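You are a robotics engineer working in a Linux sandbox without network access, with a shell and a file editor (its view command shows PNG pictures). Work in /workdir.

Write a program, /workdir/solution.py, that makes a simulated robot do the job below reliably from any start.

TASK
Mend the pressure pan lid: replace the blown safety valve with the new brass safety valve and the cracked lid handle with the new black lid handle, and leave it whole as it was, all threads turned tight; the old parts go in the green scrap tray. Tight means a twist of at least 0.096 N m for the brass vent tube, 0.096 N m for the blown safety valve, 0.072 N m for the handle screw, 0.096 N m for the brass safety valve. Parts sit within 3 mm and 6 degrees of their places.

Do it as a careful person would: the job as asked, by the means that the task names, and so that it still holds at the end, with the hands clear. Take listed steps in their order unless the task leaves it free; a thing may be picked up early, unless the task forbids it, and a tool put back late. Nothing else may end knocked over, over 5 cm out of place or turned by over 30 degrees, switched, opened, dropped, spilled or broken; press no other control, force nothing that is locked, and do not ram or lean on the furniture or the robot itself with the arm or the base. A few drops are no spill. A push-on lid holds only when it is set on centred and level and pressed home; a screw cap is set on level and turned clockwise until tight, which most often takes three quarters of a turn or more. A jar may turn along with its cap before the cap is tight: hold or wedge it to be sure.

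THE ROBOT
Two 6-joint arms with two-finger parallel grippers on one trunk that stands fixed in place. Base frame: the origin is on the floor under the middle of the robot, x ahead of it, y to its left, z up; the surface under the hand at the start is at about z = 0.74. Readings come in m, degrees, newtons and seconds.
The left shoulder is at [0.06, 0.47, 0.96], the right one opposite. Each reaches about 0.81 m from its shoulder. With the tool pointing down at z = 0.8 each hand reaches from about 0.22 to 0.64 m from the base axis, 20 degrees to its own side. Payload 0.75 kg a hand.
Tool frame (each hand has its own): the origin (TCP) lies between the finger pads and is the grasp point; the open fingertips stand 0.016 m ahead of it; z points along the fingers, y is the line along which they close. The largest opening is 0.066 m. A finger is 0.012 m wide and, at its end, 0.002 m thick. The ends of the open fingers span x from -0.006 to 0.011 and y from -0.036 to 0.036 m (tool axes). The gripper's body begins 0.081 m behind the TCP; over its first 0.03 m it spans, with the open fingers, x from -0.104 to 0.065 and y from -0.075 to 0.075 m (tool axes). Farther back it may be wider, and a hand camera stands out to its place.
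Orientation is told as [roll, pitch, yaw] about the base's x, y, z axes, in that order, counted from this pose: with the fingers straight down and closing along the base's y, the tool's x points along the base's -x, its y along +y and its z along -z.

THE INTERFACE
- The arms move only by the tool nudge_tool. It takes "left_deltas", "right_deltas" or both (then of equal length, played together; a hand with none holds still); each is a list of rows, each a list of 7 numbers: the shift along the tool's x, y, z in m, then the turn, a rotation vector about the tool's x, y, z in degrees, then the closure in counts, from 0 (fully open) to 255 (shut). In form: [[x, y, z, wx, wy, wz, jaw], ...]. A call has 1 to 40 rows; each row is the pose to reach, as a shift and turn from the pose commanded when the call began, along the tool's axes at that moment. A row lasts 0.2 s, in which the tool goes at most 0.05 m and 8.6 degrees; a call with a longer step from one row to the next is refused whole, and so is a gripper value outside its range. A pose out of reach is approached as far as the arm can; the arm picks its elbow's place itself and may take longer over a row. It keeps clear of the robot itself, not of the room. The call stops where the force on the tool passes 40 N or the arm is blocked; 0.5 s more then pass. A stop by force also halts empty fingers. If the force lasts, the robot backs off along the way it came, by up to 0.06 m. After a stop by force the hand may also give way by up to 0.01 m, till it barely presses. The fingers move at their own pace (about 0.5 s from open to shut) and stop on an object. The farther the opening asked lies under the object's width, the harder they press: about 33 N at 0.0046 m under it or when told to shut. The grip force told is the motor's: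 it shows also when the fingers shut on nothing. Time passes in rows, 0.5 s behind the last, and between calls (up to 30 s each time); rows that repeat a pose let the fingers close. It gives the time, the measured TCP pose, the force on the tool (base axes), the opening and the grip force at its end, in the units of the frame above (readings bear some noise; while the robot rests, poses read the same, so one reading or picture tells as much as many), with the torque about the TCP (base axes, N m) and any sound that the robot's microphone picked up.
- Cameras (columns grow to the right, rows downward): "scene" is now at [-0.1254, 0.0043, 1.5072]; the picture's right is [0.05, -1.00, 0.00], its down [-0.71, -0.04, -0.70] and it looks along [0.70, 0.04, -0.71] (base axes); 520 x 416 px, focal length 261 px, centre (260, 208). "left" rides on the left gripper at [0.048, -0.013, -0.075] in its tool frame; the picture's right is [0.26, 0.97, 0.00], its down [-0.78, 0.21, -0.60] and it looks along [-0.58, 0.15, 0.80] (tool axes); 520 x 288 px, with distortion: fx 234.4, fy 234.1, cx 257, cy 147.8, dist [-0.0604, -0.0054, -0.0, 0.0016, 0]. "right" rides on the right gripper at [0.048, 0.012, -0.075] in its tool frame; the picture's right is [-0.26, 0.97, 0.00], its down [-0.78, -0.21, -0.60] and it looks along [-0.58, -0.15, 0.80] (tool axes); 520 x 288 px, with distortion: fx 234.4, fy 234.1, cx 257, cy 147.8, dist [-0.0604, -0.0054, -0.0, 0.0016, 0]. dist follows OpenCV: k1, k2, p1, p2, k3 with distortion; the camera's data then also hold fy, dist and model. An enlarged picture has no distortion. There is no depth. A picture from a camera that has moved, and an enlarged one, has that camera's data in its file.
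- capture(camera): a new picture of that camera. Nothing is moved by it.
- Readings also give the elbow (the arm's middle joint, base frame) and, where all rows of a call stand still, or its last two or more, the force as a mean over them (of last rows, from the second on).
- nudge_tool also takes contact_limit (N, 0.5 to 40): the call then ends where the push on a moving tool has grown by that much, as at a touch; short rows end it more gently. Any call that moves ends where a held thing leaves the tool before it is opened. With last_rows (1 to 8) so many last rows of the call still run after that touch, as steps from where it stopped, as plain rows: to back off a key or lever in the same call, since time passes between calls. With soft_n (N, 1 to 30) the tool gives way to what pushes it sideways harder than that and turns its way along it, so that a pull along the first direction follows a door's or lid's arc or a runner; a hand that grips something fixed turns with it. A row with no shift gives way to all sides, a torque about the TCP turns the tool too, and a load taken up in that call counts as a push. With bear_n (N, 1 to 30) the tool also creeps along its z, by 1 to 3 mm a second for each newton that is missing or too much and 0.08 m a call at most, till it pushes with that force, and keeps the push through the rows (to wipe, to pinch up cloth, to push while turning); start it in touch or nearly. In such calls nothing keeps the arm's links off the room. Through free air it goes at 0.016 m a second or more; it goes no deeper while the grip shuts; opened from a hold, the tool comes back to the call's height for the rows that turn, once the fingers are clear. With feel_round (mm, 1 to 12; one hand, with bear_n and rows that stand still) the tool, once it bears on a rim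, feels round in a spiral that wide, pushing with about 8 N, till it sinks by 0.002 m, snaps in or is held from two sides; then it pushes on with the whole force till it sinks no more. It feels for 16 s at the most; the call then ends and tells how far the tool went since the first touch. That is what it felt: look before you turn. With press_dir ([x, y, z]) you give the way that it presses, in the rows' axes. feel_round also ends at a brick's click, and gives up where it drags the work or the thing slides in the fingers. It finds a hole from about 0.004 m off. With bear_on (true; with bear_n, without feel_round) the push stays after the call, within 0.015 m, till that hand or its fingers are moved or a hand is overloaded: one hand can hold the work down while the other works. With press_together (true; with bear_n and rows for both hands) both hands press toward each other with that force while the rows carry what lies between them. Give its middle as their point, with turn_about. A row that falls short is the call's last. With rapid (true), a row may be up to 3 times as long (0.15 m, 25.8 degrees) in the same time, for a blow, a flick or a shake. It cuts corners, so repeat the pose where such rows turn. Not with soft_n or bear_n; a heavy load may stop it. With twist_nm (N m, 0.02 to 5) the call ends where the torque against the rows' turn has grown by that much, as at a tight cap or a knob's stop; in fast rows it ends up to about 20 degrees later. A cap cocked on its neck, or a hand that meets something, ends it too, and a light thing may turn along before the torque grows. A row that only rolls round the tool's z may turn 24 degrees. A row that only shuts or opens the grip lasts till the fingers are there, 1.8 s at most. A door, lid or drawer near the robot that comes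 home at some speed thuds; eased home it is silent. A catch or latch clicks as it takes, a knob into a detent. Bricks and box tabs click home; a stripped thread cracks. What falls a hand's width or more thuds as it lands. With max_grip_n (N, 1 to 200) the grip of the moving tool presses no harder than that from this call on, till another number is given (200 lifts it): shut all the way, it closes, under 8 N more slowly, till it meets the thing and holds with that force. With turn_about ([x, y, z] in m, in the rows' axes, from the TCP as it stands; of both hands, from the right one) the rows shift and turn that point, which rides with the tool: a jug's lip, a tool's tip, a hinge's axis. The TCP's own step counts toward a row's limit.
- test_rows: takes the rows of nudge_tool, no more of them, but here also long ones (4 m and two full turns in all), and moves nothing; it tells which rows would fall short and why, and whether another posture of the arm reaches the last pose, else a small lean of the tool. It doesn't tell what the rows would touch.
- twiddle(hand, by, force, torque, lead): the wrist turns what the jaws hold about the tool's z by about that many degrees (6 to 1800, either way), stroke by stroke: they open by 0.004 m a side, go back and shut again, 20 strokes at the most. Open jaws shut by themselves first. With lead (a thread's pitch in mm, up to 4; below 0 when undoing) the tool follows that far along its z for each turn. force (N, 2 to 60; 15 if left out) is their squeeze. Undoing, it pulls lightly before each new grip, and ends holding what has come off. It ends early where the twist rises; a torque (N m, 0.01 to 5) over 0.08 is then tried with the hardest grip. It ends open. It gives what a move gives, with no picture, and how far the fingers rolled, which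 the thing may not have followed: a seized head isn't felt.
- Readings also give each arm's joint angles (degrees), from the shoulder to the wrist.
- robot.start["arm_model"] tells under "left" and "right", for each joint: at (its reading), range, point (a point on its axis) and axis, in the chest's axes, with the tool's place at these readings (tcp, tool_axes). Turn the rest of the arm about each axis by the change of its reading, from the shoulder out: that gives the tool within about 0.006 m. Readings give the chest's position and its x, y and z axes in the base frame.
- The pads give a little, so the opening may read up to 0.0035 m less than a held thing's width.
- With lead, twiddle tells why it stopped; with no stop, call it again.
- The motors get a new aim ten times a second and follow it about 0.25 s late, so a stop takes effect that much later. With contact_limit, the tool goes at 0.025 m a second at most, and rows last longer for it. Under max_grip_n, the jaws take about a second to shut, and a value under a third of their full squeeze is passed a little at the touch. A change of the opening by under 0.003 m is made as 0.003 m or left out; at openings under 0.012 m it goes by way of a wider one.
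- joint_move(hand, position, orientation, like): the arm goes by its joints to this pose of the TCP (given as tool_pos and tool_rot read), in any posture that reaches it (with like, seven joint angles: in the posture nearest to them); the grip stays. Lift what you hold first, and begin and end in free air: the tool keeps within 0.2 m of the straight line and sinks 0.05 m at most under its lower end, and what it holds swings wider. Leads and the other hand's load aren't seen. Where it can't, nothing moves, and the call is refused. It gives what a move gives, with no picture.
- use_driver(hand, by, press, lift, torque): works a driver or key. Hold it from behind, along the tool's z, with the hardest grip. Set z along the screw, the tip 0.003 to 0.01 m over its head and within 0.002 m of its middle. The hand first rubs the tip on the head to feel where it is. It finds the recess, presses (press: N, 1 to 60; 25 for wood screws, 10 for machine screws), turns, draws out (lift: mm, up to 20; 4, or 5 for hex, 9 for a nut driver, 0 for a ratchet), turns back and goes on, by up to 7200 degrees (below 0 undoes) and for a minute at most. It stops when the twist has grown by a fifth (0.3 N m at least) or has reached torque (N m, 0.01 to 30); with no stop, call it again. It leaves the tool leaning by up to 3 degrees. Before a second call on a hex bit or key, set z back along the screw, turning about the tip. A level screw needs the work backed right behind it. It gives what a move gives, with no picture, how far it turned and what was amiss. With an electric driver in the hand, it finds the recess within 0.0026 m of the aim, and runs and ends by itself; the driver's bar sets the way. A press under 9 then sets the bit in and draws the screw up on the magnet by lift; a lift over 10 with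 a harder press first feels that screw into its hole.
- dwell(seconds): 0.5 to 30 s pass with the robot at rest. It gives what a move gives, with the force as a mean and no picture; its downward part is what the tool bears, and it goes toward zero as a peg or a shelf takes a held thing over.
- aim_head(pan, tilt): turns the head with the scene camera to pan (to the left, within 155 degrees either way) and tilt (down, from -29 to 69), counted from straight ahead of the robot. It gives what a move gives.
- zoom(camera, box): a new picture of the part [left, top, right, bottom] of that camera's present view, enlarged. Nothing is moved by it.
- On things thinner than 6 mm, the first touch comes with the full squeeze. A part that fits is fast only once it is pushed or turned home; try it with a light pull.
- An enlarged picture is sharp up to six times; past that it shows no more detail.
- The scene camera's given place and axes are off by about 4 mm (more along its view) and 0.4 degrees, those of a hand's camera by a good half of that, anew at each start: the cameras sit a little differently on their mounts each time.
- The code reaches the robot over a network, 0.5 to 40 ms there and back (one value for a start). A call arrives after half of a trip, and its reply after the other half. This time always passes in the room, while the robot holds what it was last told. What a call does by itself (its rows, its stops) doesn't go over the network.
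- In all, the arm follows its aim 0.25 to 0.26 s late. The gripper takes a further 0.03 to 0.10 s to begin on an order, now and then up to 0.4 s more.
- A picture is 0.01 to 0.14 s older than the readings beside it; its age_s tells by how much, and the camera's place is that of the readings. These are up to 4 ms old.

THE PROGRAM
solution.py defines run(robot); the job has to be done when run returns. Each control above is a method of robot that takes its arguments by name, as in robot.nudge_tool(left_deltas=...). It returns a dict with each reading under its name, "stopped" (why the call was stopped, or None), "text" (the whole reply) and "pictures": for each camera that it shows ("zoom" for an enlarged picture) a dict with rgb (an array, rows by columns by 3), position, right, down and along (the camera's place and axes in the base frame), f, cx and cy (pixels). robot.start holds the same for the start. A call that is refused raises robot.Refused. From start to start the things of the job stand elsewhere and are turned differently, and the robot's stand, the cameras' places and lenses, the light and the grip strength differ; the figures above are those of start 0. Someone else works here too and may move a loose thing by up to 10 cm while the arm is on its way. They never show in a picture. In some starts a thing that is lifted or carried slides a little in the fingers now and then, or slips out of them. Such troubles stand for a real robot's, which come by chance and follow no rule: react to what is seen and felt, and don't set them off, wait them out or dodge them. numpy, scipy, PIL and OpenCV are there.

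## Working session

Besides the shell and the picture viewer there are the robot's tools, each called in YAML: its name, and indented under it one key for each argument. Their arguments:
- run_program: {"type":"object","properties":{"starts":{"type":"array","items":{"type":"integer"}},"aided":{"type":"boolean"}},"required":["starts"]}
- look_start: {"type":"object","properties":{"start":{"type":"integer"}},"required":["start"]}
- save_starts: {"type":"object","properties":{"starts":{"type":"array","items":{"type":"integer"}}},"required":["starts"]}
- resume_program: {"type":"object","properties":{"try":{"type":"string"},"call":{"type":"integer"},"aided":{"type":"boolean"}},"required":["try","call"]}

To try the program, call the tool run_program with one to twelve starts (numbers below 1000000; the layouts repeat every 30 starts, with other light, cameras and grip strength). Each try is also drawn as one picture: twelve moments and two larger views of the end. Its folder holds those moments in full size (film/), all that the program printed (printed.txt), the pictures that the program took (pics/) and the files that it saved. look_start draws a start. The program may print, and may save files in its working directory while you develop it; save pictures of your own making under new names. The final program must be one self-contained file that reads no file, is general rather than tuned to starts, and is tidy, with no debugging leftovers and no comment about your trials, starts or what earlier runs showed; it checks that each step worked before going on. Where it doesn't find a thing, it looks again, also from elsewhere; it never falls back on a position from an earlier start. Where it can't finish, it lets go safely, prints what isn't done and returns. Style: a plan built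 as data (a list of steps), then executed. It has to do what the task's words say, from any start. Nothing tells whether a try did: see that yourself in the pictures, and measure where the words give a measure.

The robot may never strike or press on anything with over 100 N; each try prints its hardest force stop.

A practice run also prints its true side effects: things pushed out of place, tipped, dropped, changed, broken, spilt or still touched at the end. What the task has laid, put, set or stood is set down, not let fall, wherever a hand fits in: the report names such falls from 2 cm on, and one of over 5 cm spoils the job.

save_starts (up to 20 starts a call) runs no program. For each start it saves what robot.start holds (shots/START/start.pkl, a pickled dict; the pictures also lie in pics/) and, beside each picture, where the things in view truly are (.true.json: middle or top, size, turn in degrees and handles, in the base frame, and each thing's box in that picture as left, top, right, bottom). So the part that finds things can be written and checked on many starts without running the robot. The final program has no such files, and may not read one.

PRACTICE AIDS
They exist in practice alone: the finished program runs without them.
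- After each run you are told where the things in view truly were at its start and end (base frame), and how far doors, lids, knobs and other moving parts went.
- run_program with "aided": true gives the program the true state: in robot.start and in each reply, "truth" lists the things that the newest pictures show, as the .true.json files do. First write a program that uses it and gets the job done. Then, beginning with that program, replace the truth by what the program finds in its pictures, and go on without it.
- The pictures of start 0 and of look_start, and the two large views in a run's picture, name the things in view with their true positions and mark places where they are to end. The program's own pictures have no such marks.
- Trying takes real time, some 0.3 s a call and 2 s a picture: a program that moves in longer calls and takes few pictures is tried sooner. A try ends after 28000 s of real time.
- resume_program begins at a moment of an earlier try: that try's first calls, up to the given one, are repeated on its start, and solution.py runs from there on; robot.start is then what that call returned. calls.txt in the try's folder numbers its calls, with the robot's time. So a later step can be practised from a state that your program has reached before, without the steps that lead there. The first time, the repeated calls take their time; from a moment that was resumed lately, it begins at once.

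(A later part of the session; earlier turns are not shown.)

```bash
cd /tmp/w && python3 ev2.py | cut -c1-170
```

```text
== guard 61
TRUE  029_2#889 old 0.85T new 0.93 | sc 0.85 ev 0.93 col 0.77 shown 1.00 gap -0 d 3 dt 1 px 2.8
TRUE  030_32#484 old 0.98T new 0.93 | sc 0.98 ev 0.93 col 0.98 shown 1.00 gap 0 d 4 dt 0 px 2.8
false 029_0#515 old 0.73f new 0.76 | sc 0.62 ev 0.76 col 0.94 shown 0.90 gap -4 d 99 dt 83 px 2.8
false 030_34#489 old 0.55f new 0.62 | sc 0.55 ev 0.66 col 1.00 shown 0.56 gap -3 d 52 dt 153 px 1.9
false 030_41#510 old 0.67f new 0.60 | sc 0.66 ev 0.60 col 0.66 shown 0.96 gap 19 d 99 dt 86 px 2.9
false 030_34#608 old 0.54f new 0.58 | sc 0.52 ev 0.79 col 1.00 shown 0.45 gap -7 d 99 dt 155 px 2.1
false 029_10#350 old 0.78f new 0.57 | sc 0.55 ev 0.57 col 0.64 shown 0.81 gap 2 d 99 dt 153 px 3.1
false 029_0#392 old 0.38f new 0.56 | sc 0.35 ev 0.56 col 1.00 shown 0.70 gap -9 d 77 dt 153 px 1.9
TRUE  029_3#352 old 0.83T new 0.19 | sc 0.44 ev 0.40 col 0.88 shown 0.28 gap -6 d 15 dt 156 px 2.5
TRUE  029_5#1414 old 0.52f new 0.10 | sc 0.45 ev 0.36 col 1.00 shown 0.17 gap -6 d 21 dt 90 px 2.4
== new handle 10
TRUE  029_16#882 old 0.87T new 0.88 | sc 0.87 ev 0.88 col 0.97 shown 0.83 gap -7 d 22 dt 1 px 1.3
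false 030_41#1022 old 0.51f new 0.04 | sc 0.49 ev 0.46 col 0.05 shown 0.71 gap -1 d 99 dt 9 px 1.1
false 030_41#932 old 0.60f new 0.04 | sc 0.45 ev 0.49 col 0.04 shown 0.91 gap 12 d 99 dt 75 px 1.4
false 030_41#1216 old 0.62f new 0.03 | sc 0.41 ev 0.45 col 0.03 shown 0.93 gap 11 d 99 dt 76 px 1.4
false 030_41#953 old 0.44f new 0.02 | sc 0.40 ev 0.33 col 0.04 shown 0.73 gap 16 d 99 dt 4 px 1.1
false 030_41#922 old 0.61f new 0.01 | sc 0.48 ev 0.50 col 0.01 shown 0.72 gap 2 d 99 dt 73 px 1.4
false 030_41#946 old 0.50f new 0.01 | sc 0.45 ev 0.44 col 0.01 shown 0.99 gap 9 d 99 dt 81 px 1.2
== new valve 52
TRUE  030_41#42 old 0.90T new 1.00 | sc 0.83 ev 1.00 col 0.71 shown 1.00 gap -8 d 16 dt 15 px 3.8
TRUE  029_4#43 old 0.92T new 0.99 | sc 0.84 ev 0.99 col 0.74 shown 0.87 gap -3 d 5 dt 23 px 3.7
TRUE  030_42#42 old 0.89T new 0.99 | sc 0.84 ev 0.99 col 0.67 shown 1.00 gap -5 d 15 dt 15 px 3.8
TRUE  029_11#42 old 0.88T new 0.98 | sc 0.80 ev 0.98 col 0.69 shown 1.00 gap -6 d 14 dt 17 px 3.9
TRUE  030_16#42 old 0.94T new 0.98 | sc 0.91 ev 0.98 col 0.68 shown 1.00 gap 1 d 2 dt 1 px 3.8
TRUE  029_16#42 old 0.95T new 0.98 | sc 0.93 ev 0.98 col 0.70 shown 1.00 gap 2 d 3 dt 2 px 3.8
TRUE  030_30#42 old 0.90T new 0.98 | sc 0.82 ev 0.98 col 0.67 shown 1.00 gap -6 d 11 dt 20 px 3.7
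TRUE  030_32#41 old 0.86T new 0.97 | sc 0.83 ev 0.97 col 0.69 shown 1.00 gap 3 d 6 dt 164 px 3.9
TRUE  029_10#43 old 0.79T new 0.96 | sc 0.79 ev 0.96 col 0.62 shown 0.94 gap -2 d 9 dt 19 px 3.9
TRUE  029_7#863 old 0.74T new 0.96 | sc 0.74 ev 0.96 col 0.60 shown 1.00 gap -0 d 4 dt 4 px 4.1
TRUE  029_1#43 old 0.90T new 0.96 | sc 0.83 ev 0.96 col 0.73 shown 1.00 gap -3 d 18 dt 6 px 3.8
TRUE  030_31#42 old 0.88T new 0.94 | sc 0.77 ev 0.94 col 0.73 shown 1.00 gap 0 d 13 dt 4 px 3.7
TRUE  029_5#43 old 0.81T new 0.94 | sc 0.79 ev 0.94 col 0.67 shown 0.99 gap -2 d 4 dt 18 px 3.7
TRUE  030_37#712 old 0.75T new 0.94 | sc 0.75 ev 0.94 col 0.64 shown 0.92 gap -3 d 11 dt 0 px 4.0
TRUE  030_37#42 old 0.90T new 0.93 | sc 0.90 ev 0.93 col 0.73 shown 1.00 gap 0 d 6 dt 2 px 3.8
TRUE  029_0#42 old 0.89T new 0.93 | sc 0.82 ev 0.93 col 0.71 shown 1.00 gap -2 d 7 dt 6 px 3.7
TRUE  029_9#959 old 0.96T new 0.92 | sc 0.96 ev 0.92 col 0.68 shown 0.91 gap -4 d 2 dt 1 px 2.6
TRUE  030_34#43 old 0.90T new 0.91 | sc 0.85 ev 0.91 col 0.65 shown 0.80 gap -4 d 7 dt 31 px 3.8
TRUE  030_8#759 old 0.78T new 0.90 | sc 0.76 ev 0.90 col 0.89 shown 1.00 gap 4 d 4 dt 0 px 3.9
TRUE  029_7#42 old 0.83T new 0.87 | sc 0.78 ev 0.87 col 0.74 shown 1.00 gap 1 d 5 dt 6 px 3.7
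TRUE  030_47#42 old 0.75T new 0.85 | sc 0.75 ev 0.85 col 0.95 shown 1.00 gap 3 d 8 dt 1 px 3.9
TRUE  029_8#747 old 0.82T new 0.85 | sc 0.81 ev 0.85 col 0.83 shown 1.00 gap 3 d 4 dt 1 px 4.0
TRUE  029_2#42 old 0.82T new 0.82 | sc 0.80 ev 0.82 col 0.69 shown 1.00 gap 2 d 3 dt 0 px 3.9
TRUE  029_8#817 old 0.75T new 0.80 | sc 0.70 ev 0.80 col 0.93 shown 0.95 gap 0 d 5 dt 1 px 2.8
TRUE  030_48#42 old 0.74T new 0.76 | sc 0.73 ev 0.76 col 0.93 shown 1.00 gap 4 d 4 dt 3 px 3.9
TRUE  029_9#43 old 0.76T new 0.76 | sc 0.74 ev 0.76 col 0.93 shown 1.00 gap 3 d 7 dt 2 px 3.7
TRUE  030_48#893 old 0.69T new 0.76 | sc 0.64 ev 0.76 col 0.91 shown 1.00 gap -4 d 9 dt 1 px 4.0
TRUE  029_3#46 old 0.72T new 0.73 | sc 0.65 ev 0.73 col 0.92 shown 1.00 gap 1 d 5 dt 11 px 4.1
TRUE  030_8#43 old 0.88f new 0.72 | sc 0.70 ev 0.72 col 0.72 shown 1.00 gap 3 d 2 dt 1 px 3.8
TRUE  029_8#43 old 0.82T new 0.71 | sc 0.69 ev 0.71 col 0.65 shown 1.00 gap 3 d 3 dt 1 px 3.8
TRUE  030_33#42 old 0.70T new 0.70 | sc 0.67 ev 0.70 col 0.95 shown 1.00 gap 5 d 6 dt 1 px 3.8
false 030_37#1097 old 0.40f new 0.36 | sc 0.34 ev 0.41 col 0.82 shown 0.52 gap 13 d 99 dt 180 px 2.2
false 029_3#44 old 0.47f new 0.06 | sc 0.46 ev 0.47 col 0.06 shown 1.00 gap -8 d 99 dt 12 px 3.9
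false 029_3#42 old 0.47f new 0.03 | sc 0.47 ev 0.39 col 0.04 shown 1.00 gap 1 d 99 dt 10 px 4.0
false 030_16#798 old 0.53f new 0.01 | sc 0.27 ev 0.34 col 0.02 shown 0.31 gap -3 d 29 dt 180 px 2.2
false 030_48#1064 old 1.00f new 0.00 | sc 0.00 ev 0.34 col 0.00 shown 0.08 gap 9 d 81 dt 90 px 2.2
false 030_47#156 old 0.33f new 0.00 | sc 0.00 ev 1.00 col 0.00 shown 0.00 gap -12 d 99 dt 180 px 2.0
== screw 37
false 029_16#590 old 0.89f new 0.81 | sc 0.89 ev 0.81 col 1.00 shown 0.67 gap -6 d 99 dt 180 px 2.3
false 030_42#350 old 0.80T new 0.78 | sc 0.78 ev 0.78 col 0.97 shown 0.92 gap 3 d 23 dt 156 px 2.7
TRUE  030_16#1237 old 0.79T new 0.76 | sc 0.79 ev 0.76 col 1.00 shown 0.83 gap -2 d 19 dt 157 px 3.8
false 030_34#1348 old 0.88f new 0.73 | sc 0.71 ev 0.73 col 0.87 shown 0.71 gap 5 d 99 dt 177 px 3.8
false 029_16#792 old 0.86f new 0.66 | sc 0.79 ev 0.66 col 1.00 shown 0.98 gap -1 d 99 dt 180 px 2.3
false 030_16#1137 old 0.70f new 0.65 | sc 0.70 ev 0.65 col 1.00 shown 0.99 gap 0 d 22 dt 160 px 3.8
false 030_31#599 old 1.00f new 0.61 | sc 0.46 ev 0.61 col 1.00 shown 0.65 gap -3 d 99 dt 179 px 2.5
```

```bash
cd /workdir && cp -r src /tmp/w/src_030 && sed -n '/^#1077 >>>/,$p' runs/030_start16/log.txt | grep -v '^#[0-9]*     \(line_up\|settle\|plumb\|sight\)' | cut -c1-230 | head -90
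```

```text
#1077 >>> Setback in 'stand the inner screw in its hole': the inner screw does not go into its place
#1078     bear 0 xyz [398.1  97.4 808.4] F [ 2.6 -3.1 -1.1]
#1080   refit l inner screw 0.92 n153 w0 moved [ 0.  -0.  -0.1  0.  -0.1 -0. ] on left [ 3.6 -0.  11.4] y120 t0 TRUE 397 102 816 y137 t0
#1081     grip l 0.0 7.8 32.8
#1084    travel l 3 to [303.2 282.  778.4] miss [-0.5  1.4 -0.6  0.3  0.3  0. ]
#1084     sink 0 left 0.0 xyz [303.6 280.5 779. ] F [ 0.9 -1.8  3.4]
#1085     sink 1 left -0.3 xyz [301.5 281.5 774.7] F [-2.6  2.   2.3]
#1086     sink 1 left -0.5 xyz [300.1 282.1 770.6] F [-2.1  1.2  1.6]
#1087     sink 1 left 0.1 xyz [298.3 283.1 767.1] F [-1.6  1.5  2.7]
#1089     sink 2 left 0.4 xyz [296.4 284.2 763.4] F [-2.6  1.6  2.1]
#1091     sink 2 left 0.1 xyz [293.5 284.8 759.2] F [-2.9  1.9  2.2]
#1093     sink 2 left 0.0 xyz [291.9 286.4 755. ] F [-3.3  2.7  5.2]
#1095     sink 2 left 3.9 xyz [293.2 285.7 754.9] F [-1.7  2.4 18. ]
#1096     bear 0 xyz [293.2 285.5 754.9] F [-1.1  0.7  0.5]
#1097     grip l 0.019799999999999998 19.7 0.0
#1097   SET DOWN inner screw 20 None True
#1098     bear 0 xyz [293.8 284.9 754.9] F [-0.5  0.5 -1. ]
#1099     grip l None 19.7 0.1
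#1100 SEARCH inner screw [([294.0, 281.0, 743.0], 82)]
#1103    travel l 2 to [ 280.1  549.9 1064. ] miss [ 2.1  1.6 -1.5  0.   0.3 -0. ]
#1111   guesses 1106 [295.6 288.2] 0.92@356,216 0.86@265,385 0.83@265,374
#1111   guesses 1107 [295.6  88.2] 0.97@350,25 0.94@333,-1 0.92@341,10
#1111   guesses 1108 [295.6 488.2] 0.86@287,567 0.86@301,450 0.85@267,436
#1111   guesses 1109 [495.6 288.2] 0.90@397,349 0.89@423,348 0.89@472,348
#1111   guesses 1110 [495.6  88.2] 0.99@427,113 0.87@476,180 0.86@397,115
#1111   guesses 1111 [495.6 488.2] 0.96@582,523 0.96@581,474 0.95@579,423
#1114    travel l 3 to [427.7 113.4 831. ] miss [-1.5 -1.7  0.4 -0.7 -0.1 -0.3]
#1115   sight l lid 0.73 n645 w0 [-0.4  1.   0.1  0.1  0.   0.2] offs [-0.3 -0.2 -0.2  1.2 -0.4  0.3] at 449 173 y-123.3 TRUE 441 165 760 y-124 t0 0.6s
#1116  identify inner screw [427.7 113.4 763.7] False [73. 73. 73. 73.  0.  0.  0.  0.  0.  0.  0.  0.]
#1119    travel l 3 to [350.9  25.1 813. ] miss [ 0.6  0.2 -0.2 -0.1 -0.1  0.2]
#1120  identify inner screw [350.9  25.1 745.7] False [ 0.  0.  0.  0. 38. 25.  0. 52.  0.  0.  0.  0.  0. 59.  0. 51.  0. 53. 44.  0.  0.  0.]
#1123    travel l 3 to [326.1  10.6 811.5] miss [-1.5  1.  -1.5  0.2  0.1 -0.2]
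#1126    travel l 2 to [312.7  -6.4 815.5] miss [ 0.2 -0.8 -1.1  0.2 -0.2  0.1]
#1127  identify inner screw [333.1  -1.5 745.7] False [28. 28. 28. 28. 30. 30. 23. 31. 18. 28. 45. 31. 34. 62.  8. 36. 34. 29. 53. 56. 54. 52.]
#1127   guesses 1106 [295.6 288.2] 1.02@348,208 0.90@262,381 0.90@286,349
#1127   guesses 1107 [295.6  88.2] 0.91@350,139 0.88@381,101 0.87@384,73
#1127   guesses 1108 [295.6 488.2] 1.02@310,562 1.02@285,563 0.99@269,521
#1127   guesses 1109 [495.6 288.2] 0.99@478,385 0.95@464,184 0.94@430,387
#1127   guesses 1110 [495.6  88.2] 1.14@411,120 1.11@423,113 0.93@411,137
#1127   guesses 1111 [495.6 488.2] 1.10@390,456 1.04@496,387 0.96@575,423
#1130    travel l 3 to [411.7 120.9 835.6] miss [ 2.2 -0.9  0.4 -0.2 -0.5  0.2]
#1131   sight l lid 0.72 n558 w0 [-0.3 -0.4 -0.1 -0.   0.   0.1] offs [-0.3 -0.2 -0.2  1.2 -0.4  0.2] at 449 174 y-123.2 TRUE 441 165 760 y-124 t0 0.7s
#1132  identify inner screw [411.7 120.9 768.2] False [72. 72. 72. 71.  0.  0.  0.  0.  0.  0.  0.  0.  0.  0.  0.  0.  0.  0.  0.]
#1135    travel l 3 to [390.7 456.7 836.5] miss [-1.2  1.  -0.7  0.3 -0.1  0.2]
#1136   sight l repair tray 0.84 n316 w0 [-0.5 -0.1 -0.2 -0.1 -0.1  0.1] offs [-0.3 -0.1 -0.3  1.1 -0.3  0.2] at 436 460 y-1.1 TRUE 433 460 760 y-92 t0 0.4s
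#1138    travel l 1 to [401.  458.8 844.3] miss [ 0.5 -2.   2.7 -0.1 -0.1  0.1]
#1139   sight l repair tray 0.90 n355 w0 [ 0.1 -0.1  0.5 -0.1 -0.   0.3] offs [-0.2 -0.1 -0.2  1.  -0.3  0.1] at 436 460 y-1.0 TRUE 433 460 760 y-92 t0 0.3s
#1140  identify inner screw [390.7 456.7 769.2] True [58. 58. 52. 54. 55. 60. 60. 57. 55. 57. 45. 74. 78. 60. 41. 67. 70. 76. 50. 75. 78. 75.] [404.2 458.  776.6] t165 repair tray TRUE 402 462 755 y155 t0
#1140 FOUND inner screw repair tray
#1140 STEP 15 stand the inner screw in its hole t 1773.0 real 3316
#1140   mounted new handle 0 0.3
#1140  TAKE left guard cost 0.2 lean 0 open 48 tip [124.5   0.   57. ] q [ 52.  42.  75.  -1.  64. -69.]
#1144    travel l 4 to [380.1  69.6 843.3] miss [-0.1 -0.7  0.3 -0.4 -0.1  0.2]
#1146   sight l lid 0.88 n528 w0 [ 0.2 -1.3 -0.3 -0.2  0.2 -0.4] offs [-0.3 -0.1 -0.3  1.1 -0.4  0.3] at 449 174 y-123.3 TRUE 441 165 760 y-124 t0 0.7s
#1146   refit l guard 0.83 n455 w0 moved [-0.2 -0.1 -0.6 -0.   1.   1. ] on lid [-0.8 -9.   1.3] y4 t1 TRUE 390 93 801 y-121 t0
#1149   sight l lid 0.93 n443 w0 [-1.  -0.2 -0.6 -0.   0.1  0.1] offs [-0.3 -0.1 -0.4  1.2 -0.4  0.3] at 449 174 y-123.2 TRUE 441 165 760 y-124 t0 0.8s
#1149   refit l guard 0.82 n465 w0 moved [ 0.   0.   0.   0.3 -0.3 -0. ] on lid [-0.6 -8.7  0.8] y4 t0 TRUE 390 93 801 y-121 t0
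#1161     sink 2 left 1.2 xyz [382.1  69.4 797.5] F [ 0.3 -0.3  3. ]
#1162     grip l 0.0 32.7 33.3
#1163     bear 0 xyz [383.   70.8 797.2] F [-0.7  0.7 -1.4]
#1165   sight l lid 0.94 n520 w0 [ 0.4  0.7  0.5  0.1 -0.   0.3] offs [-0.3 -0.1 -0.3  1.2 -0.4  0.1] at 449 174 y-123.0 TRUE 441 165 760 y-124 t0 0.7s
#1165   refit l guard 0.86 n437 w0 moved [-0.  -0.1 -0.6  1.   0.5 -0.5] on left [123.2  -1.8  74.5] y179 t1 TRUE 392 93 801 y-120 t0
#1173     bear 0 xyz [381.2  70.9 797.6] F [-1.7  2.2 -1. ]
#1175   sight l lid 0.96 n441 w0 [0.2 0.2 0.2 0.  0.  0.2] offs [-0.3 -0.1 -0.3  1.2 -0.4  0.1] at 448 174 y-122.9 TRUE 441 165 760 y-124 t0 0.4s
#1175   refit l guard 0.84 n476 w0 moved [ 0.1  0.  -0.3  0.2 -0.6 -0.1] on left [122.7  -2.1  75.4] y179 t1 TRUE 392 92 802 y-124 t0
#1182     bear 0 xyz [381.5  70.  797.5] F [ 3.1 -3.5 -1.1]
#1184   sight l lid 0.96 n440 w0 [ 0.   0.1  0.  -0.   0.   0.1] offs [-0.3 -0.1 -0.2  1.2 -0.5  0.1] at 448 174 y-122.8 TRUE 441 165 760 y-124 t0 0.5s
#1184   refit l guard 0.86 n522 w0 moved [ 0.  -0.  -0.2  0.2 -0.6  0.1] on left [122.1  -2.2  76.3] y179 t1 TRUE 392 91 802 y-124 t0
#1184   trimmed 22 [-0.4 -0.   0.4 -1.3 -0.   0.1]
#1185     bear 2 xyz [381.   70.5 797.4] F [ 0.2 -0.1 -0.5]
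#1186     grip l 0.0476 47.8 0.0
#1189   sight l lid 0.96 n584 w0 [-0.2  0.1 -0.   0.  -0.   0. ] offs [-0.3 -0.1 -0.3  1.2 -0.4  0. ] at 449 174 y-122.9 TRUE 441 165 760 y-124 t0 0.8s
#1189   refit l guard 0.83 n485 w0 moved [ 0.1 -0.2 -0.4  1.3 -0.5  0.2] on lid [ 0.  -1.1 -1. ] y0 t0 TRUE 392 92 801 y-124 t0
#1189   STRAIGHTENED guard 49 0.9
#1191   sight l lid 0.91 n965 w0 [-0.  -0.2 -0.6 -0.  -0.  -0. ] offs [-0.3 -0.1 -0.3  1.2 -0.3  0.1] at 449 174 y-122.9 TRUE 441 165 760 y-124 t0 0.8s
#1191   mounted guard 51 0.9
#1195    travel l 4 to [404.5 458.7 833.7] miss [ 2.2 -0.2 -1.   0.4 -0.2 -0.4]
#1197   sight l repair tray 0.87 n671 w0 [ 1.4 -0.  -0.2  0.1 -0.1 -0.1] offs [-0.4 -0.2 -0.2  1.3 -0.3  0. ] at 436 460 y-1.0 TRUE 433 460 760 y-92 t0 0.5s
#1197   refit l inner screw 0.62 n128 w1 moved [ -1.3   1.2  -0.6  -2.1  -7.2 -15.7] on repair tray [-31.6   0.4  28.7] y-163 t162 TRUE 402 462 755 y155 t0
#1197  TAKE left inner screw cost 10.0 lean 43 open 23 tip [-0.8  0.   6.8] q [-2. 49. 82.  5. 92. 14.]
#1198    travel l 1 to [406.9 461.8 817.8] miss [-1.3 -1.2  1.3  0.2  0.2  0.2]
#1200   sight l repair tray 0.87 n288 w0 [ 0.1 -0.2  0.7  0.3  0.1 -0.2] offs [-0.6 -0.2 -0.1  1.5 -0.4 -0.3] at 436 459 y-1.1 TRUE 433 460 760 y-92 t0 0.3s
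#1200   refit l inner screw 0.52 n24 w1 moved [ 3.1 -7.8 -0.  -0.8  0.2 -1.4] on repair tray [-28.5  -7.5  28.6] y-164 t162 TRUE 402 462 755 y155 t0
#1204   sight l repair tray 0.90 n671 w0 [-0.3  0.1  0.6 -0.1 -0.1 -0. ] offs [-0.5 -0.1 -0.2  1.4 -0.3 -0.1] at 436 460 y-1.1 TRUE 433 460 760 y-92 t0 0.4s
#1204   refit l inner screw 0.28 n146 w1 moved [-0. -0. -0. -0. -0.  0.] on repair tray [-28.5  -7.5  28.6] y-164 t162 TRUE 402 462 755 y155 t0
#1204 >>> Setback in 'stand the inner screw in its hole': the inner screw is not where it was
#1205     bear 0 xyz [410.1 454.2 792.8] F [-0.1  0.2  0.4]
#1206     grip l None 22.7 0.0
#1207 SEARCH inner screw [([402.0, 462.0, 755.0], 0)]
#1208    travel l 1 to [406.1 452.1 833.1] miss [-0.2  0.1 -3.3  0.1  0.4 -0.1]
```

```bash
cd /workdir && sed -n '/^#1301 >>>/,$p' runs/030_start34/log.txt | grep -v '^#[0-9]*     \(line_up\|settle\|plumb\|sight\)' | cut -c1-230 | grep -v guesses | head -70; echo; sed -n '/^#5[89][0-9] /,$p' runs/030_start30/log.txt | grep -v '^#[0-9]*     \(line_up\|settle\|plumb\|sight\)' | cut -c1-230 | grep -v guesses | head -60
```

```text
#1301 >>> Setback in 'stand the outer screw in its hole': the outer screw does not go into its place
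#1302     bear 0 xyz [374.6  21.6 809.4] F [ 5.3 -7.  -0.7]
#1304   refit l outer screw 0.90 n153 w0 moved [-0.1  0.1 -0.1 -1.1 -0.8 -0. ] on left [ 4.6 -0.  12.4] y-119 t1 TRUE 369 23 812 y-81 t2
#1305     grip l 0.0 7.8 33.2
#1308    travel l 3 to [546.7 213.5 778.7] miss [ 1.4 -3.5 -1.3 -0.1 -0.3 -0.1]
#1308     sink 0 left 0.0 xyz [545.3 217.  780. ] F [ 3.2 -0.5  2.9]
#1310     sink 2 left 2.1 xyz [543.  217.2 778.1] F [-1.4  0.   3.3]
#1312     sink 2 left 1.7 xyz [540.8 217.4 773.6] F [-3.8  1.8  1.7]
#1314     sink 2 left -0.1 xyz [538.4 218.4 767.9] F [-6.5  2.7  2.2]
#1316     sink 2 left 0.2 xyz [535.6 219.4 764.1] F [-8.6  4.   1.8]
#1317     sink 1 left -0.6 xyz [532.8 220.7 759.4] F [-12.3   6.7   2.9]
#1319     sink 2 left 1.4 xyz [531.1 221.6 757.4] F [-8.5  3.4  3.3]
#1321     sink 2 left 5.4 xyz [531.2 221.5 757.4] F [-7.2  3.4  7.6]
#1322     bear 0 xyz [531.4 221.6 757.4] F [-2.6  1.   0.7]
#1323     grip l 0.019799999999999998 19.7 0.1
#1323   SET DOWN outer screw 22 None True
#1324     bear 0 xyz [532.2 221.1 759.4] F [ 7.5 -3.2 -1.1]
#1325     grip l None 19.7 0.1
#1326 SEARCH outer screw [([379.0, 44.0, 790.0], 0), ([524.0, 222.0, 751.0], 1)]
#1328    travel l 1 to [ 279.9  549.9 1064. ] miss [ 4.2  1.3 -4.8  0.6  1.3 -0.5]
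#1340    travel l 1 to [437.2 348.9 817. ] miss [ 5.9 -5.6  3.5 -0.7 -1.   0. ]
#1341   sight l repair tray 0.95 n301 w0 [ 2.1 -2.3  0.4 -0.4 -0.5  0.7] offs [-0.3 -0.6  0.5  1.5 -1.  -0.1] at 521 368 y2.8 TRUE 519 369 760 y-88 t0 0.4s
#1343    travel l 1 to [449.1 366.5 827.4] miss [ 2.  -1.   1.1 -0.2 -0.1  0.1]
#1344   sight l repair tray 0.90 n332 w0 [-0.1 -0.1  0.4 -0.   0.1  0.1] offs [-0.3 -0.6  0.6  1.4 -1.1 -0.1] at 521 368 y2.8 TRUE 519 369 760 y-88 t0 0.2s
#1345  identify outer screw [437.2 348.9 749.7] False [90. 90. 90. 90.  0.  0. 73. 73. 68. 73. 48. 54. 58. 49. 68. 68. 61. 50. 75. 73. 75. 60.]
#1346    travel l 1 to [569.  308.2 815.5] miss [ 3.5 -2.8  5.3 -0.1 -0.8 -0.5]
#1347   sight l repair tray 1.00 n350 w0 [ 0.1 -2.3  0.9 -0.1 -0.1 -0.1] offs [-0.4 -0.6  0.7  1.3 -1.1 -0.2] at 521 368 y2.8 TRUE 519 369 760 y-88 t0 0.4s
#1349    travel l 1 to [575.9 314.7 827. ] miss [ 2.1  0.6  3.7 -0.2 -0.4  0.4]
#1350   sight l repair tray 0.97 n309 w0 [-0.6  0.  -0.2 -0.   0.  -0.2] offs [-0.4 -0.6  0.6  1.3 -1.1 -0.1] at 521 368 y2.6 TRUE 519 369 760 y-88 t0 0.2s
#1351  identify outer screw [582.4 304.  749.7] True [52. 57. 17. 21. 30. 17. 19. 23. 28. 30. 29. 55. 40. 60. 20. 71. 66. 66. 25. 41. 62. 58.] [595.1 307.3 762. ] t152 repair tray TRUE 524 222 751 y-85 t1
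#1351 FOUND outer screw repair tray
#1351 STEP 16 stand the outer screw in its hole t 2097.8 real 3744
#1351   mounted new handle 0 0.4
#1351  TAKE left guard cost 1.3 lean 7 open 48 tip [125.3   0.   57.4] q [ 55.  47.  65.   7.  68. -78.]
#1356    travel l 5 to [356.3  12.  843.2] miss [-0.2 -2.   2.9 -0.2  0.2  0. ]
#1358   sight l lid 0.96 n287 w0 [-2.1 -1.2 -2.3 -0.4  0.3  0.9] offs [-0.3 -0.7  0.5  1.3 -1.2 -0.8] at 421 119 y-117.5 TRUE 411 111 760 y-116 t0 0.5s
#1358   refit l guard 0.85 n448 w0 moved [-1.3 -0.1  0.5 -0.3  0.6 -1.3] on lid [ 0.9 18.6  1.5] y-12 t0 TRUE 370 34 801 y-130 t0
#1362   sight l lid 0.91 n468 w0 [-0.3 -0.   0.9  0.   0.1  0.4] offs [-0.3 -0.7  0.5  1.4 -1.2 -1. ] at 421 120 y-117.3 TRUE 411 111 760 y-116 t0 0.5s
#1362   refit l guard 0.88 n414 w0 moved [ 0.2 -0.1 -0.5  0.8 -0.1 -0.3] on lid [ 1.3 19.8  1.1] y-12 t0 TRUE 370 34 801 y-130 t0
#1373     sink 2 left 1.3 xyz [356.   12.3 798.9] F [-3.7  4.1  2.1]
#1374     grip l 0.0 32.7 33.2
#1375     bear 0 xyz [356.4  11.7 798.8] F [ 1.  -1.8 -0.5]
#1377   sight l lid 0.79 n412 w0 [0.  0.1 0.7 0.  0.1 0. ] offs [-0.3 -0.7  0.6  1.5 -1.3 -1.1] at 421 120 y-117.3 TRUE 411 111 760 y-116 t0 0.5s
#1377   refit l guard 0.88 n385 w0 moved [-0.1 -0.1 -0.2 -0.6  0.5 -1.4] on left [133.5  -1.7  55.9] y178 t1 TRUE 371 34 801 y-129 t0
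#1383     bear 0 xyz [362.6   7.2 798.9] F [ 1.3 -1.8 -1.1]
#1385   sight l lid 0.88 n416 w0 [ 0.  -0.  -0.2 -0.1  0.   0.7] offs [-0.3 -0.7  0.6  1.5 -1.4 -1.3] at 420 120 y-116.8 TRUE 411 111 760 y-116 t0 0.7s
#1385   refit l guard 0.80 n389 w0 moved [ 0.2 -0.2 -0.4 -0.2 -0.3  0.3] on left [133.5  -1.1  56. ] y178 t2 TRUE 372 32 802 y-117 t1
#1385   trimmed 11 [-0.2  0.3  0.7  2.   0.6 -1. ]
#1386     bear 2 xyz [362.8   7.  799.3] F [ 0.6 -1.4 -0.2]
#1387     grip l 0.0476 47.8 0.0
#1390   sight l lid 0.91 n460 w0 [-0.1 -0.   0.  -0.   0.   0. ] offs [-0.3 -0.7  0.6  1.6 -1.4 -1.3] at 420 120 y-116.7 TRUE 411 111 760 y-116 t0 0.7s
#1390   refit l guard 0.81 n414 w0 moved [ 0.1  0.1 -1.  -1.9 -0.7 -0.1] on lid [ 0.2  2.6 -0.6] y-1 t0 TRUE 373 32 801 y-117 t0
#1390   STRAIGHTENED guard 39 0.8
#1392   sight l lid 0.85 n862 w0 [-0.1 -0.2 -0.6 -0.   0.   0. ] offs [-0.3 -0.7  0.6  1.5 -1.4 -1.3] at 420 120 y-116.7 TRUE 411 111 760 y-116 t0 0.9s
#1392   mounted guard 41 0.8
#1395    travel l 3 to [581.9 311.5 818.1] miss [-1.2 -0.5 -1.8  0.1  0.2 -0.1]
#1397   sight l repair tray 0.99 n251 w0 [ 1.5 -1.9  2.3 -0.  -0.4 -1. ] offs [-0.5 -0.6  0.7  1.6 -1.3 -0.9] at 521 369 y2.1 TRUE 519 369 760 y-88 t0 0.2s
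#1397   refit l outer screw 0.62 n106 w1 moved [-3.   1.6 -0.6 -0.2  0.8 31.3] on repair tray [ 65.6 -62.1  14.2] y59 t151 TRUE 379 44 790 y-116 t0
#1397  TAKE left outer screw cost 11.5 lean 25 open 23 tip [-0.7 -1.3  6.7] q [  19.   41.   93.  -10.   23. -153.]
#1400    travel l 3 to [584.6 308.5 803. ] miss [-0.9 -0.3 -1.7 -0.1  0.3  0.3]
#1402   sight l repair tray 1.00 n36 w0 [-0.2  0.8 -0.4  0.1  0.1 -0. ] offs [-0.4 -0.6  0.7  1.6 -1.3 -0.8] at 521 369 y2.2 TRUE 519 369 760 y-88 t0 0.2s
#1402   refit l outer screw 0.73 n73 w0 moved [ 2.5  0.8  0.  -1.7  1.1  1.8] on repair tray [ 68.  -61.5  14.3] y61 t150 TRUE 379 44 790 y-116 t0
#1406   sight l repair tray 1.00 n38 w0 [ 0.  -0.2  0.2  0.  -0.  -0. ] offs [-0.4 -0.6  0.7  1.6 -1.3 -0.8] at 521 369 y2.1 TRUE 519 369 760 y-88 t0 0.2s
#1406   refit l outer screw 0.59 n79 w0 moved [-0.8 -0.3 -0.1 -1.7  0.1  2.2] on repair tray [ 67.2 -62.   14.2] y63 t150 TRUE 379 44 790 y-116 t0
#1417     sink 1 left -0.7 xyz [584.7 308.1 749.6] F [-5.8  1.3  2.5]
#1418     grip l 0.0 5.1 32.5
#1420   refit l outer screw 0.65 n99 w0 moved [  2.3  -0.4  -0.1 -11.7   1.4  -0.2] on left [ 9.3  0.2 12.7] y-67 t147 TRUE 379 44 790 y-116 t0
#1420  PUT left outer screw None [495.4 515.2 744.5] 46 cost 6.9 lean 46 open 21 q [ 10.  55.  74. -36.  86. 149.]
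#1425    travel l 5 to [519.7 541.5 783.8] miss [-0.4  0.1 -0.5 -0.3  0.3 -0.3]
#1426   refit l outer screw 0.66 n106 w0 moved [ 0.7 -0.  -0.1  0.5 -1.   0. ] on left [ 9.9  0.1 12.6] y-68 t82 TRUE 379 44 790 y-116 t0

#582   sight l repair tray 0.88 n649 w0 [-0.6 -0.1 -0.2 -0.1 -0.1 -0.1] offs [-0.4 -0.7  0.7  0.  -2.   1.3] at 444 406 y-3.1 TRUE 439 405 760 y-92 t0 0.4s
#582   refit l inner screw 0.92 n242 w0 moved [ 0.  -0.  -0.1  0.  -0.  -0. ] on left [ 4.1  0.1 13.7] y89 t0 TRUE 371 408 773 y-116 t1
#585     sink 2 left 0.2 xyz [373.1 410.2 755.9] F [-1.1  0.2  2.6]
#588     sink 2 left 1.7 xyz [374.  410.1 745.6] F [-2.5  1.2 12.5]
#589     bear 2 xyz [374.1 406.  761.3] F [-1.6 -0.4  3.2]
#590     grip l 0.0234 23.8 0.0
#593   sight l repair tray 0.93 n630 w0 [-0.2  0.2 -0.2 -0.1  0.   0. ] offs [-0.4 -0.7  0.7 -0.1 -2.   1.4] at 444 406 y-3.2 TRUE 439 405 760 y-92 t0 0.4s
#593   refit l inner screw 0.89 n228 w0 moved [-0.3  0.1  0.2  0.5 -0.7 -0.1] on repair tray [-70.3   0.   22.3] y0 t0 TRUE 369 408 755 y-116 t0
#593 STEP 5 stand the outer screw in the rack t 898.0 real 2230
#595    travel l 2 to [389.1  55.1 853.3] miss [ 1.4 -2.   6.1 -0.7 -0.3  0.2]
#597   sight l lid 0.84 n1222 w0 [-2.6  1.4 -0.9  0.  -0.  -1. ] offs [-0.2 -0.7  0.6 -0.1 -1.9  1.4] at 404 165 y-98.0 TRUE 392 153 760 y-96 t0 3.4s
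#597   refit l outer screw 0.87 n228 w0 moved [ 1.  -0.3  0.3  0.   1.  -0. ] on lid [111.1  -0.3  57.1] y158 t0 TRUE 381 55 790 y-136 t0
#597  TAKE left outer screw cost 4.0 lean 7 open 23 tip [ 4.1  2.3 -1.1] q [ 50.  41.  76.   5.  59. 136.]
#599    travel l 2 to [388.7  60.1 832.6] miss [-0.6 -0.1 -1.2  0.1  0.1 -0.3]
#601   sight l lid 0.74 n1041 w0 [ 0.2 -1.9  0.7 -0.  -0.   0.1] offs [-0.3 -0.5  0.4 -0.1 -1.8  1.3] at 404 166 y-97.9 TRUE 392 153 760 y-96 t0 2.3s
#601   refit l outer screw 0.88 n230 w0 moved [-0.9  0.5  0.3 -0.  -0.5 -0. ] on lid [110.2   0.2  57.4] y158 t0 TRUE 381 55 790 y-136 t0
#605   sight l lid 0.74 n877 w0 [ 0.2 -0.4  0.2  0.   0.  -0. ] offs [-0.3 -0.5  0.4 -0.1 -1.8  1.3] at 404 166 y-97.9 TRUE 392 153 760 y-96 t0 1.6s
#605   refit l outer screw 0.83 n229 w0 moved [-0.   0.1  0.1  0.3 -0.3  0.1] on lid [110.1   0.3  57.5] y158 t0 TRUE 381 55 790 y-136 t0
#615     sink 1 left -2.1 xyz [387.6  62.5 794.9] F [-4.9  6.8  1.4]
#616     grip l 0.0 7.9 33.1
#618   follows False [0.54, 0.53]
#620   refit l outer screw 0.93 n162 w0 moved [ 0.1  0.1 -0.6  1.   0.8  0. ] on left [ 6.3  0.1 12.7] y-149 t1 TRUE 377 58 811 y-140 t1
#620 >>> Setback in 'stand the outer screw in the rack': no hand finds a way to take the outer screw there
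#621     bear 0 xyz [385.3  65.6 817.7] F [ 2.3 -3.2 -1.1]
#623   refit l outer screw 0.90 n166 w0 moved [ 0.1  0.  -0.1 -0.1 -0.1 -0. ] on left [ 6.4  0.1 12.6] y-149 t1 TRUE 378 59 824 y-140 t1
#624     grip l 0.0 7.9 33.0
#627    travel l 3 to [304.8  51.1 778.9] miss [-2.5 -0.3 -1.  -0.1  0.5 -0.2]
#627     sink 0 left 0.0 xyz [307.3  51.4 779.9] F [ 0.5 -0.7  2.6]
#629     sink 2 left -1.0 xyz [306.4  52.5 775. ] F [-3.7  6.   1.2]
#631     sink 2 left 0.4 xyz [306.   52.9 772.3] F [-1.5  2.5  2.9]
#633     sink 2 left 1.2 xyz [305.3  53.5 769.1] F [ 0.8 -0.1  1.9]
#635     sink 2 left 0.3 xyz [304.3  54.6 764.3] F [-1.   2.1  2. ]
#637     sink 2 left -0.3 xyz [303.6  55.8 759.6] F [-1.3  3.7  1.4]
#638     sink 1 left 0.2 xyz [302.6  56.6 756.1] F [-2.   4.1  3.8]
#640     sink 2 left 3.9 xyz [302.9  55.9 755.8] F [-1.3  2.3  8.2]
#641     bear 0 xyz [302.8  55.8 755.8] F [ 0.   0.2 -0.8]
#642     grip l 0.0199 19.8 0.1
#642   SET DOWN outer screw 22 None True
#643     bear 0 xyz [302.8  55.6 756. ] F [ 0.7 -0.2 -0.6]
#644     grip l None 19.8 0.0
#645 SEARCH outer screw [([369.0, 408.0, 755.0], 0), ([295.0, 49.0, 751.0], 0)]
#648    travel l 2 to [ 279.9  550.  1064. ] miss [ 1.9 -1.1  0.4  0.4  0.2 -0. ]
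#659    travel l 3 to [400.2  67.3 811.5] miss [ 1.   2.1 -2.6 -0.   0.2  0.1]
#660  identify outer screw [409.3  56.6 745.7] False []
#663    travel l 3 to [405.9 104.7 831. ] miss [-0.3 -1.6  1.2 -0.2 -0.3  0. ]
#664   sight l lid 0.74 n457 w0 [-2.1 -2.3  0.7  0.1  0.1  0.1] offs [-0.4 -0.5  0.3  0.1 -1.8  1.1] at 401 168 y-97.8 TRUE 391 156 760 y-98 t0 0.6s
#665  identify outer screw [405.9 104.7 763.7] False [67. 74. 63. 67.]
#668    travel l 3 to [304.7 311.  815. ] miss [ 1.5 -0.4  0.1  0.2  0.2 -0.1]
#669   sight l repair tray 0.80 n382 w0 [ 3.9 -2.   0.6 -0.2 -0.4  0.3] offs [-0.4 -0.6  0.8  0.1 -1.7  0.9] at 444 406 y-3.1 TRUE 439 405 760 y-92 t0 0.4s
#670  identify outer screw [304.7 311.  747.7] False [64. 14. 23. 15.  0.  0. 10.  0.  0. 30.  0.  0.  0.  0.  0.  0.  0.  0. 41.  0.  0.  0.]
#673    travel l 3 to [415.5  66.1 818.2] miss [ 0.8 -1.2  1.3 -0.6 -0.2  0.1]
#674  identify outer screw [424.8  55.6 752.4] False [0. 0. 0. 0. 0. 0. 0. 1. 0. 0. 0. 0. 0. 0. 0. 0. 0. 0. 0. 0. 0. 0.]
#677    travel l 3 to [420.8 176.2 836.5] miss [ 1.2 -1.5  0.2 -0.1 -0.2 -0.1]
#678   sight l lid 0.76 n407 w0 [-2.8 -4.4 -0.4 -0.4  0.3 -0.1] offs [-0.4 -0.3  0.2  0.2 -1.8  0.9] at 401 168 y-97.9 TRUE 391 156 760 y-98 t0 1.1s
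#679  identify outer screw [420.8 176.2 769.2] False [0. 0. 0. 0. 0. 0. 0. 0. 0. 0. 0. 0. 0. 0. 0. 0. 0. 0. 0. 0. 0. 0.]
#682    travel l 3 to [387.8 131.8 837.7] miss [ 0.5 -0.1 -2.5  0.1 -0.  -0. ]
#683   sight l lid 0.72 n418 w0 [ 1.5  0.6  0.   0.1 -0.1 -0. ] offs [-0.5 -0.4  0.2  0.3 -1.7  0.9] at 401 168 y-97.8 TRUE 391 156 760 y-98 t0 1.4s
#686    travel l 2 to [398.7 128.5 846.3] miss [ 1.1 -0.3  1.4 -0.1  0.   0.3]
#687   sight l lid 0.74 n404 w0 [-0.4  0.7 -0.5  0.1 -0.  -0.1] offs [-0.4 -0.3  0.1  0.3 -1.6  0.9] at 401 168 y-97.9 TRUE 391 156 760 y-98 t0 0.6s
#688  identify outer screw [387.8 131.8 770.4] False [73. 72. 73. 74.  0.  8.  0.  0.  0.  2.  0.  0.  0. 19.  0.  0.  0.  7.  5.  5.  0.  0.]
```

```bash
cd /workdir && sed -n '/^#903 >>>/,/^#1056 >>>/p' runs/030_start41/log.txt | grep -v '^#[0-9]*     \(line_up\|settle\|plumb\|sight\)' | cut -c1-200 | head -60; cat /tmp/w/pv2.py
```

```text
#903 >>> Setback in 'put the new handle on': the new handle has slipped out of the fingers
#904     bear 0 xyz [447.   73.9 814.3] F [ 3.5 -3.6 -0.1]
#906     grip l 0.0 0.0 23.9
#906   SET DOWN new handle 3 None True
#907     bear 0 xyz [444.8  75.  824.1] F [ 5.7 -5.9 -1.1]
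#908     grip l 0.014 13.9 0.0
#909 SEARCH new handle [([546.0, 499.0, 782.0], 89)]
#912    travel l 2 to [ 279.9  549.9 1064. ] miss [ 4.2  0.7 -5.   0.6  1.  -0.5]
#920   guesses 915 [446.6  80. ] 0.88@296,65 0.76@291,196 0.74@296,-55
#920   guesses 916 [446.6 390.9] 0.85@488,365 0.84@294,273 0.80@356,429
#920   guesses 917 [ 446.6 -231. ] 0.91@595,-244 0.86@299,-103 0.77@291,-337
#920   guesses 918 [757.6  80. ] 0.66@757,194 0.54@912,-46 0.52@781,-1
#920   guesses 919 [ 757.6 -231. ] 0.96@600,-249 0.79@888,-138 0.76@602,-85
#920   guesses 920 [757.6 390.9] 0.77@883,366 0.66@772,337 0.58@600,360
#921    travel r 1 to [ 574.5 -260.2  890.2] miss [ 3.9  2.7  5.   0.9 -0.8  0. ]
#922   sight r scrap tray 0.83 n428 w0 [-0.6 -2.3 -0.6 -0.   0.2 -0.3] offs [-0.5  0.  -0.2  3.9 -0.7  0.2] at 546 -181 y0.8 TRUE 545 -190 755 y-90 t0 0.8s
#924    travel r 1 to [ 559.5 -263.1  895. ] miss [-1.9 -0.8  1.5  0.1 -0.3  0.2]
#925   sight r scrap tray 0.93 n424 w0 [ 0.3  0.7 -0.1 -0.  -0.   0.3] offs [-0.6 -0.  -0.1  3.9 -0.8  0.3] at 546 -181 y0.9 TRUE 545 -190 755 y-90 t0 0.6s
#926  identify new handle [ 600.3 -249.7  759.2] False [15. 16. 13. 17. 14. 17. 46. 49. 45. 47. 53. 52. 53. 53. 47. 17. 39. 33. 50. 51. 48. 43.]
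#927    travel r 1 to [ 280.3 -549.9 1064. ] miss [ 1.5 -1.7  1.5 -0.6  1.8  0.1]
#929    travel l 3 to [404.4 122.6 940. ] miss [-1.1 -4.5  3.3 -1.1 -0.2 -0. ]
#930   guesses 930 [446.6  80. ] 0.76@437,-72 0.70@575,-63 0.51@432,41
#931    travel l 1 to [488.7 365.7 893.1] miss [ 1.3 -1.6  1.2  0.3 -0.3 -0. ]
#932   sight l repair tray 0.81 n410 w0 [-1.1  0.4 -0.5 -0.   0.2  0.1] offs [ 0.9  0.2  0.  -4.9  2.   0.1] at 532 464 y1.8 TRUE 540 455 760 y-89 t0 0.5s
#934    travel l 1 to [485.6 369.6 893.9] miss [-0.8  0.2  1.4  0.1  0.1  0.2]
#935   sight l repair tray 0.76 n505 w0 [ 0.3  0.7 -0.   0.  -0.   0.1] offs [ 1.   0.2  0.  -4.8  2.   0. ] at 532 464 y1.8 TRUE 540 455 760 y-89 t0 0.6s
#936  identify new handle [488.7 365.7 759.2] False [48. 47. 40. 58. 54. 52. 40. 38. 46. 46. 40. 39. 38. 38. 46. 44. 45. 46. 46. 46. 49. 49.]
#937    travel l 1 to [387.9 402.9 940. ] miss [ 1.4 -0.8 -1.4  0.3  0.4 -0.4]
#938   guesses 938 [446.6 390.9] 0.85@464,372 0.75@388,457 0.72@580,261
#939    travel l 1 to [464.8 372.  893.1] miss [ 1.8 -2.8  4.7 -0.2 -0.3 -0.3]
#940   sight l repair tray 0.73 n428 w0 [ 0.2 -0.9 -0.1 -0.   0.  -0.1] offs [ 0.9  0.2  0.1 -4.9  2.   0.1] at 533 463 y1.8 TRUE 540 455 760 y-89 t0 0.7s
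#942    travel l 1 to [466.2 369.3 896.8] miss [ 0.8  0.2  0.3 -0.2 -0.5 -0.2]
#943   sight l repair tray 0.78 n485 w0 [-0.4  1.   0.1  0.  -0.   0.1] offs [ 1.   0.2  0.  -4.8  2.   0. ] at 532 464 y1.8 TRUE 540 455 760 y-89 t0 0.3s
#944  identify new handle [464.8 372.  759.2] False [49. 48. 49. 43. 43. 41. 38. 34. 44. 47. 24. 35. 38. 47. 36. 52. 49. 45. 37. 42. 49. 41.]
#945    travel l 1 to [356.1 429.  904.7] miss [-2.8  1.9 -3.1  0.3  0.5  0.1]
#946  identify new handle [356.1 429.  770.7] False [33. 50. 26. 27. 50. 25. 20. 46. 34. 29. 42. 33. 36. 50. 32. 29. 46. 26. 19. 51. 37. 27.]
#947    travel l 1 to [ 279.9  549.9 1064. ] miss [ 2.   2.7 -0.3  0.4  0.8  0.1]
#948    travel r 2 to [ 395.6 -262.6  940. ] miss [ 4.4  3.   5.4  0.8 -0.9  0.5]
#949   guesses 949 [ 446.6 -231. ] 0.74@569,-240 0.70@364,-94 0.67@564,-371
#950    travel r 1 to [ 280.3 -549.9 1064. ] miss [ 1.   1.4  0.1 -0.5  0.6 -0.1]
#952    travel l 3 to [406.  -28.1 879.6] miss [-0.2 -0.8  3.9 -0.6  0.3 -0. ]
#953  identify new handle [437.1 -72.9 757.2] False [24. 35. 37. 31. 32. 40. 32. 22. 36. 31. 31. 27. 28. 44. 44. 36. 37. 41. 40. 21. 35. 33.]
#955    travel l 2 to [ 279.9  549.9 1064. ] miss [3.2 1.9 0.1 0.8 0.9 0.3]
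#957    travel r 4 to [ 407.9 -110.2  888.2] miss [-1.5  5.4  4.3  0.9  0.1  0.1]
#958  identify new handle [427.2 -90.2 757.2] False [22. 37. 24. 41. 24. 34. 18. 18. 47. 26. 15. 20. 23. 37. 32. 40. 22. 36. 19. 17. 43. 34.]
#960    travel r 2 to [ 280.3 -549.9 1064. ] miss [ 1.6  1.8 -1.8 -0.   0.7  0. ]
#962    travel l 4 to [547.2 -29.  865.5] miss [-4.7 -5.9  8.9 -1.1 -0.5 -0.3]
#963  identify new handle [602.2 -85.3 757.2] False [46. 43. 47. 40. 37. 51. 47. 49. 35. 28. 47. 44. 46. 44. 50. 47. 39. 47. 49. 46. 24. 38.]
#964    travel l 1 to [602.6 166.6 901.8] miss [-2.  -0.   4.1  0.5 -0.1 -0.2]
#965   guesses 965 [757.6  80. ] 0.83@861,-71 0.60@899,160 0.58@767,169
#967    travel l 2 to [ 279.9  549.9 1064. ] miss [ 2.1  1.3 -4.3 -0.1  0.6 -0.3]
#969    travel r 4 to [365.  -94.9 904.7] miss [-4.4  1.8  4.8  0.8  0.3  0.3]
#971    travel r 1 to [361.9 -85.3 906.9] miss [-2.6  0.9  1.8  0.3  0.1  0.4]
#972  identify new handle [365.  -94.9 770.7] False [18. 22. 34. 22. 17. 37. 24. 21. 21. 24. 38. 36. 53. 54. 37. 36. 54. 51. 36. 36. 36. 33.]
#974    travel r 2 to [ 280.3 -549.9 1064. ] miss [ 4.  -2.7  2.1 -0.5  0.8  0.2]
#975    travel l 3 to [554.6 272.2 888.2] miss [ 6.9 -4.2  6.6 -0.7 -1.1  0.2]
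#976  identify new handle [580.4 261.9 757.2] False [ 5.  2. 12. 12. 10. 10.  8.  7. 12.  3.  9. 15.  6.  3. 10. 12. 12. 10.  8.  6. 11.  3.]
#977    travel l 1 to [520.9  -6.7 865.5] miss [ 3.5 -0.9  4.3 -0.7 -0.3  0.1]
#978  identify new handle [575.6 -63.3 757.2] False [45. 44. 43. 42. 33. 39. 39. 50. 31. 45. 45. 39. 42. 41. 41. 45. 33. 34. 36. 51. 33. 47.]
#980    travel l 2 to [ 279.9  549.9 1064. ] miss [ 2.6 -0.5 -1.7  0.4  0.7  0.1]
import sys; sys.path.insert(0,'/workdir/tools')
from rp import *
ims=[]; sc=float(sys.argv[1]); cols=int(sys.argv[2]); RS={}
for a in sys.argv[3:]:
    run,ns=a.split(':'); R=RS.setdefault(run,None) or Run(run if '_' in run else '030_start'+run); RS[run]=R
    for n in map(int,ns.split(',')):
        im=cv2.resize(R.picture(n)['rgb'][...,::-1],None,fx=sc,fy=sc,interpolation=cv2.INTER_AREA if sc<1 else cv2.INTER_CUBIC).copy(); cv2.putText(im,run+':'+str(n),(5,20),0,0.6,(0,255,255),2); ims.append(im)
save('pv',ims,cols)
```

```bash
cd /workdir && python3 /tmp/w/pv2.py 1.3 2 41:916,938
```

```text
(no output)
```

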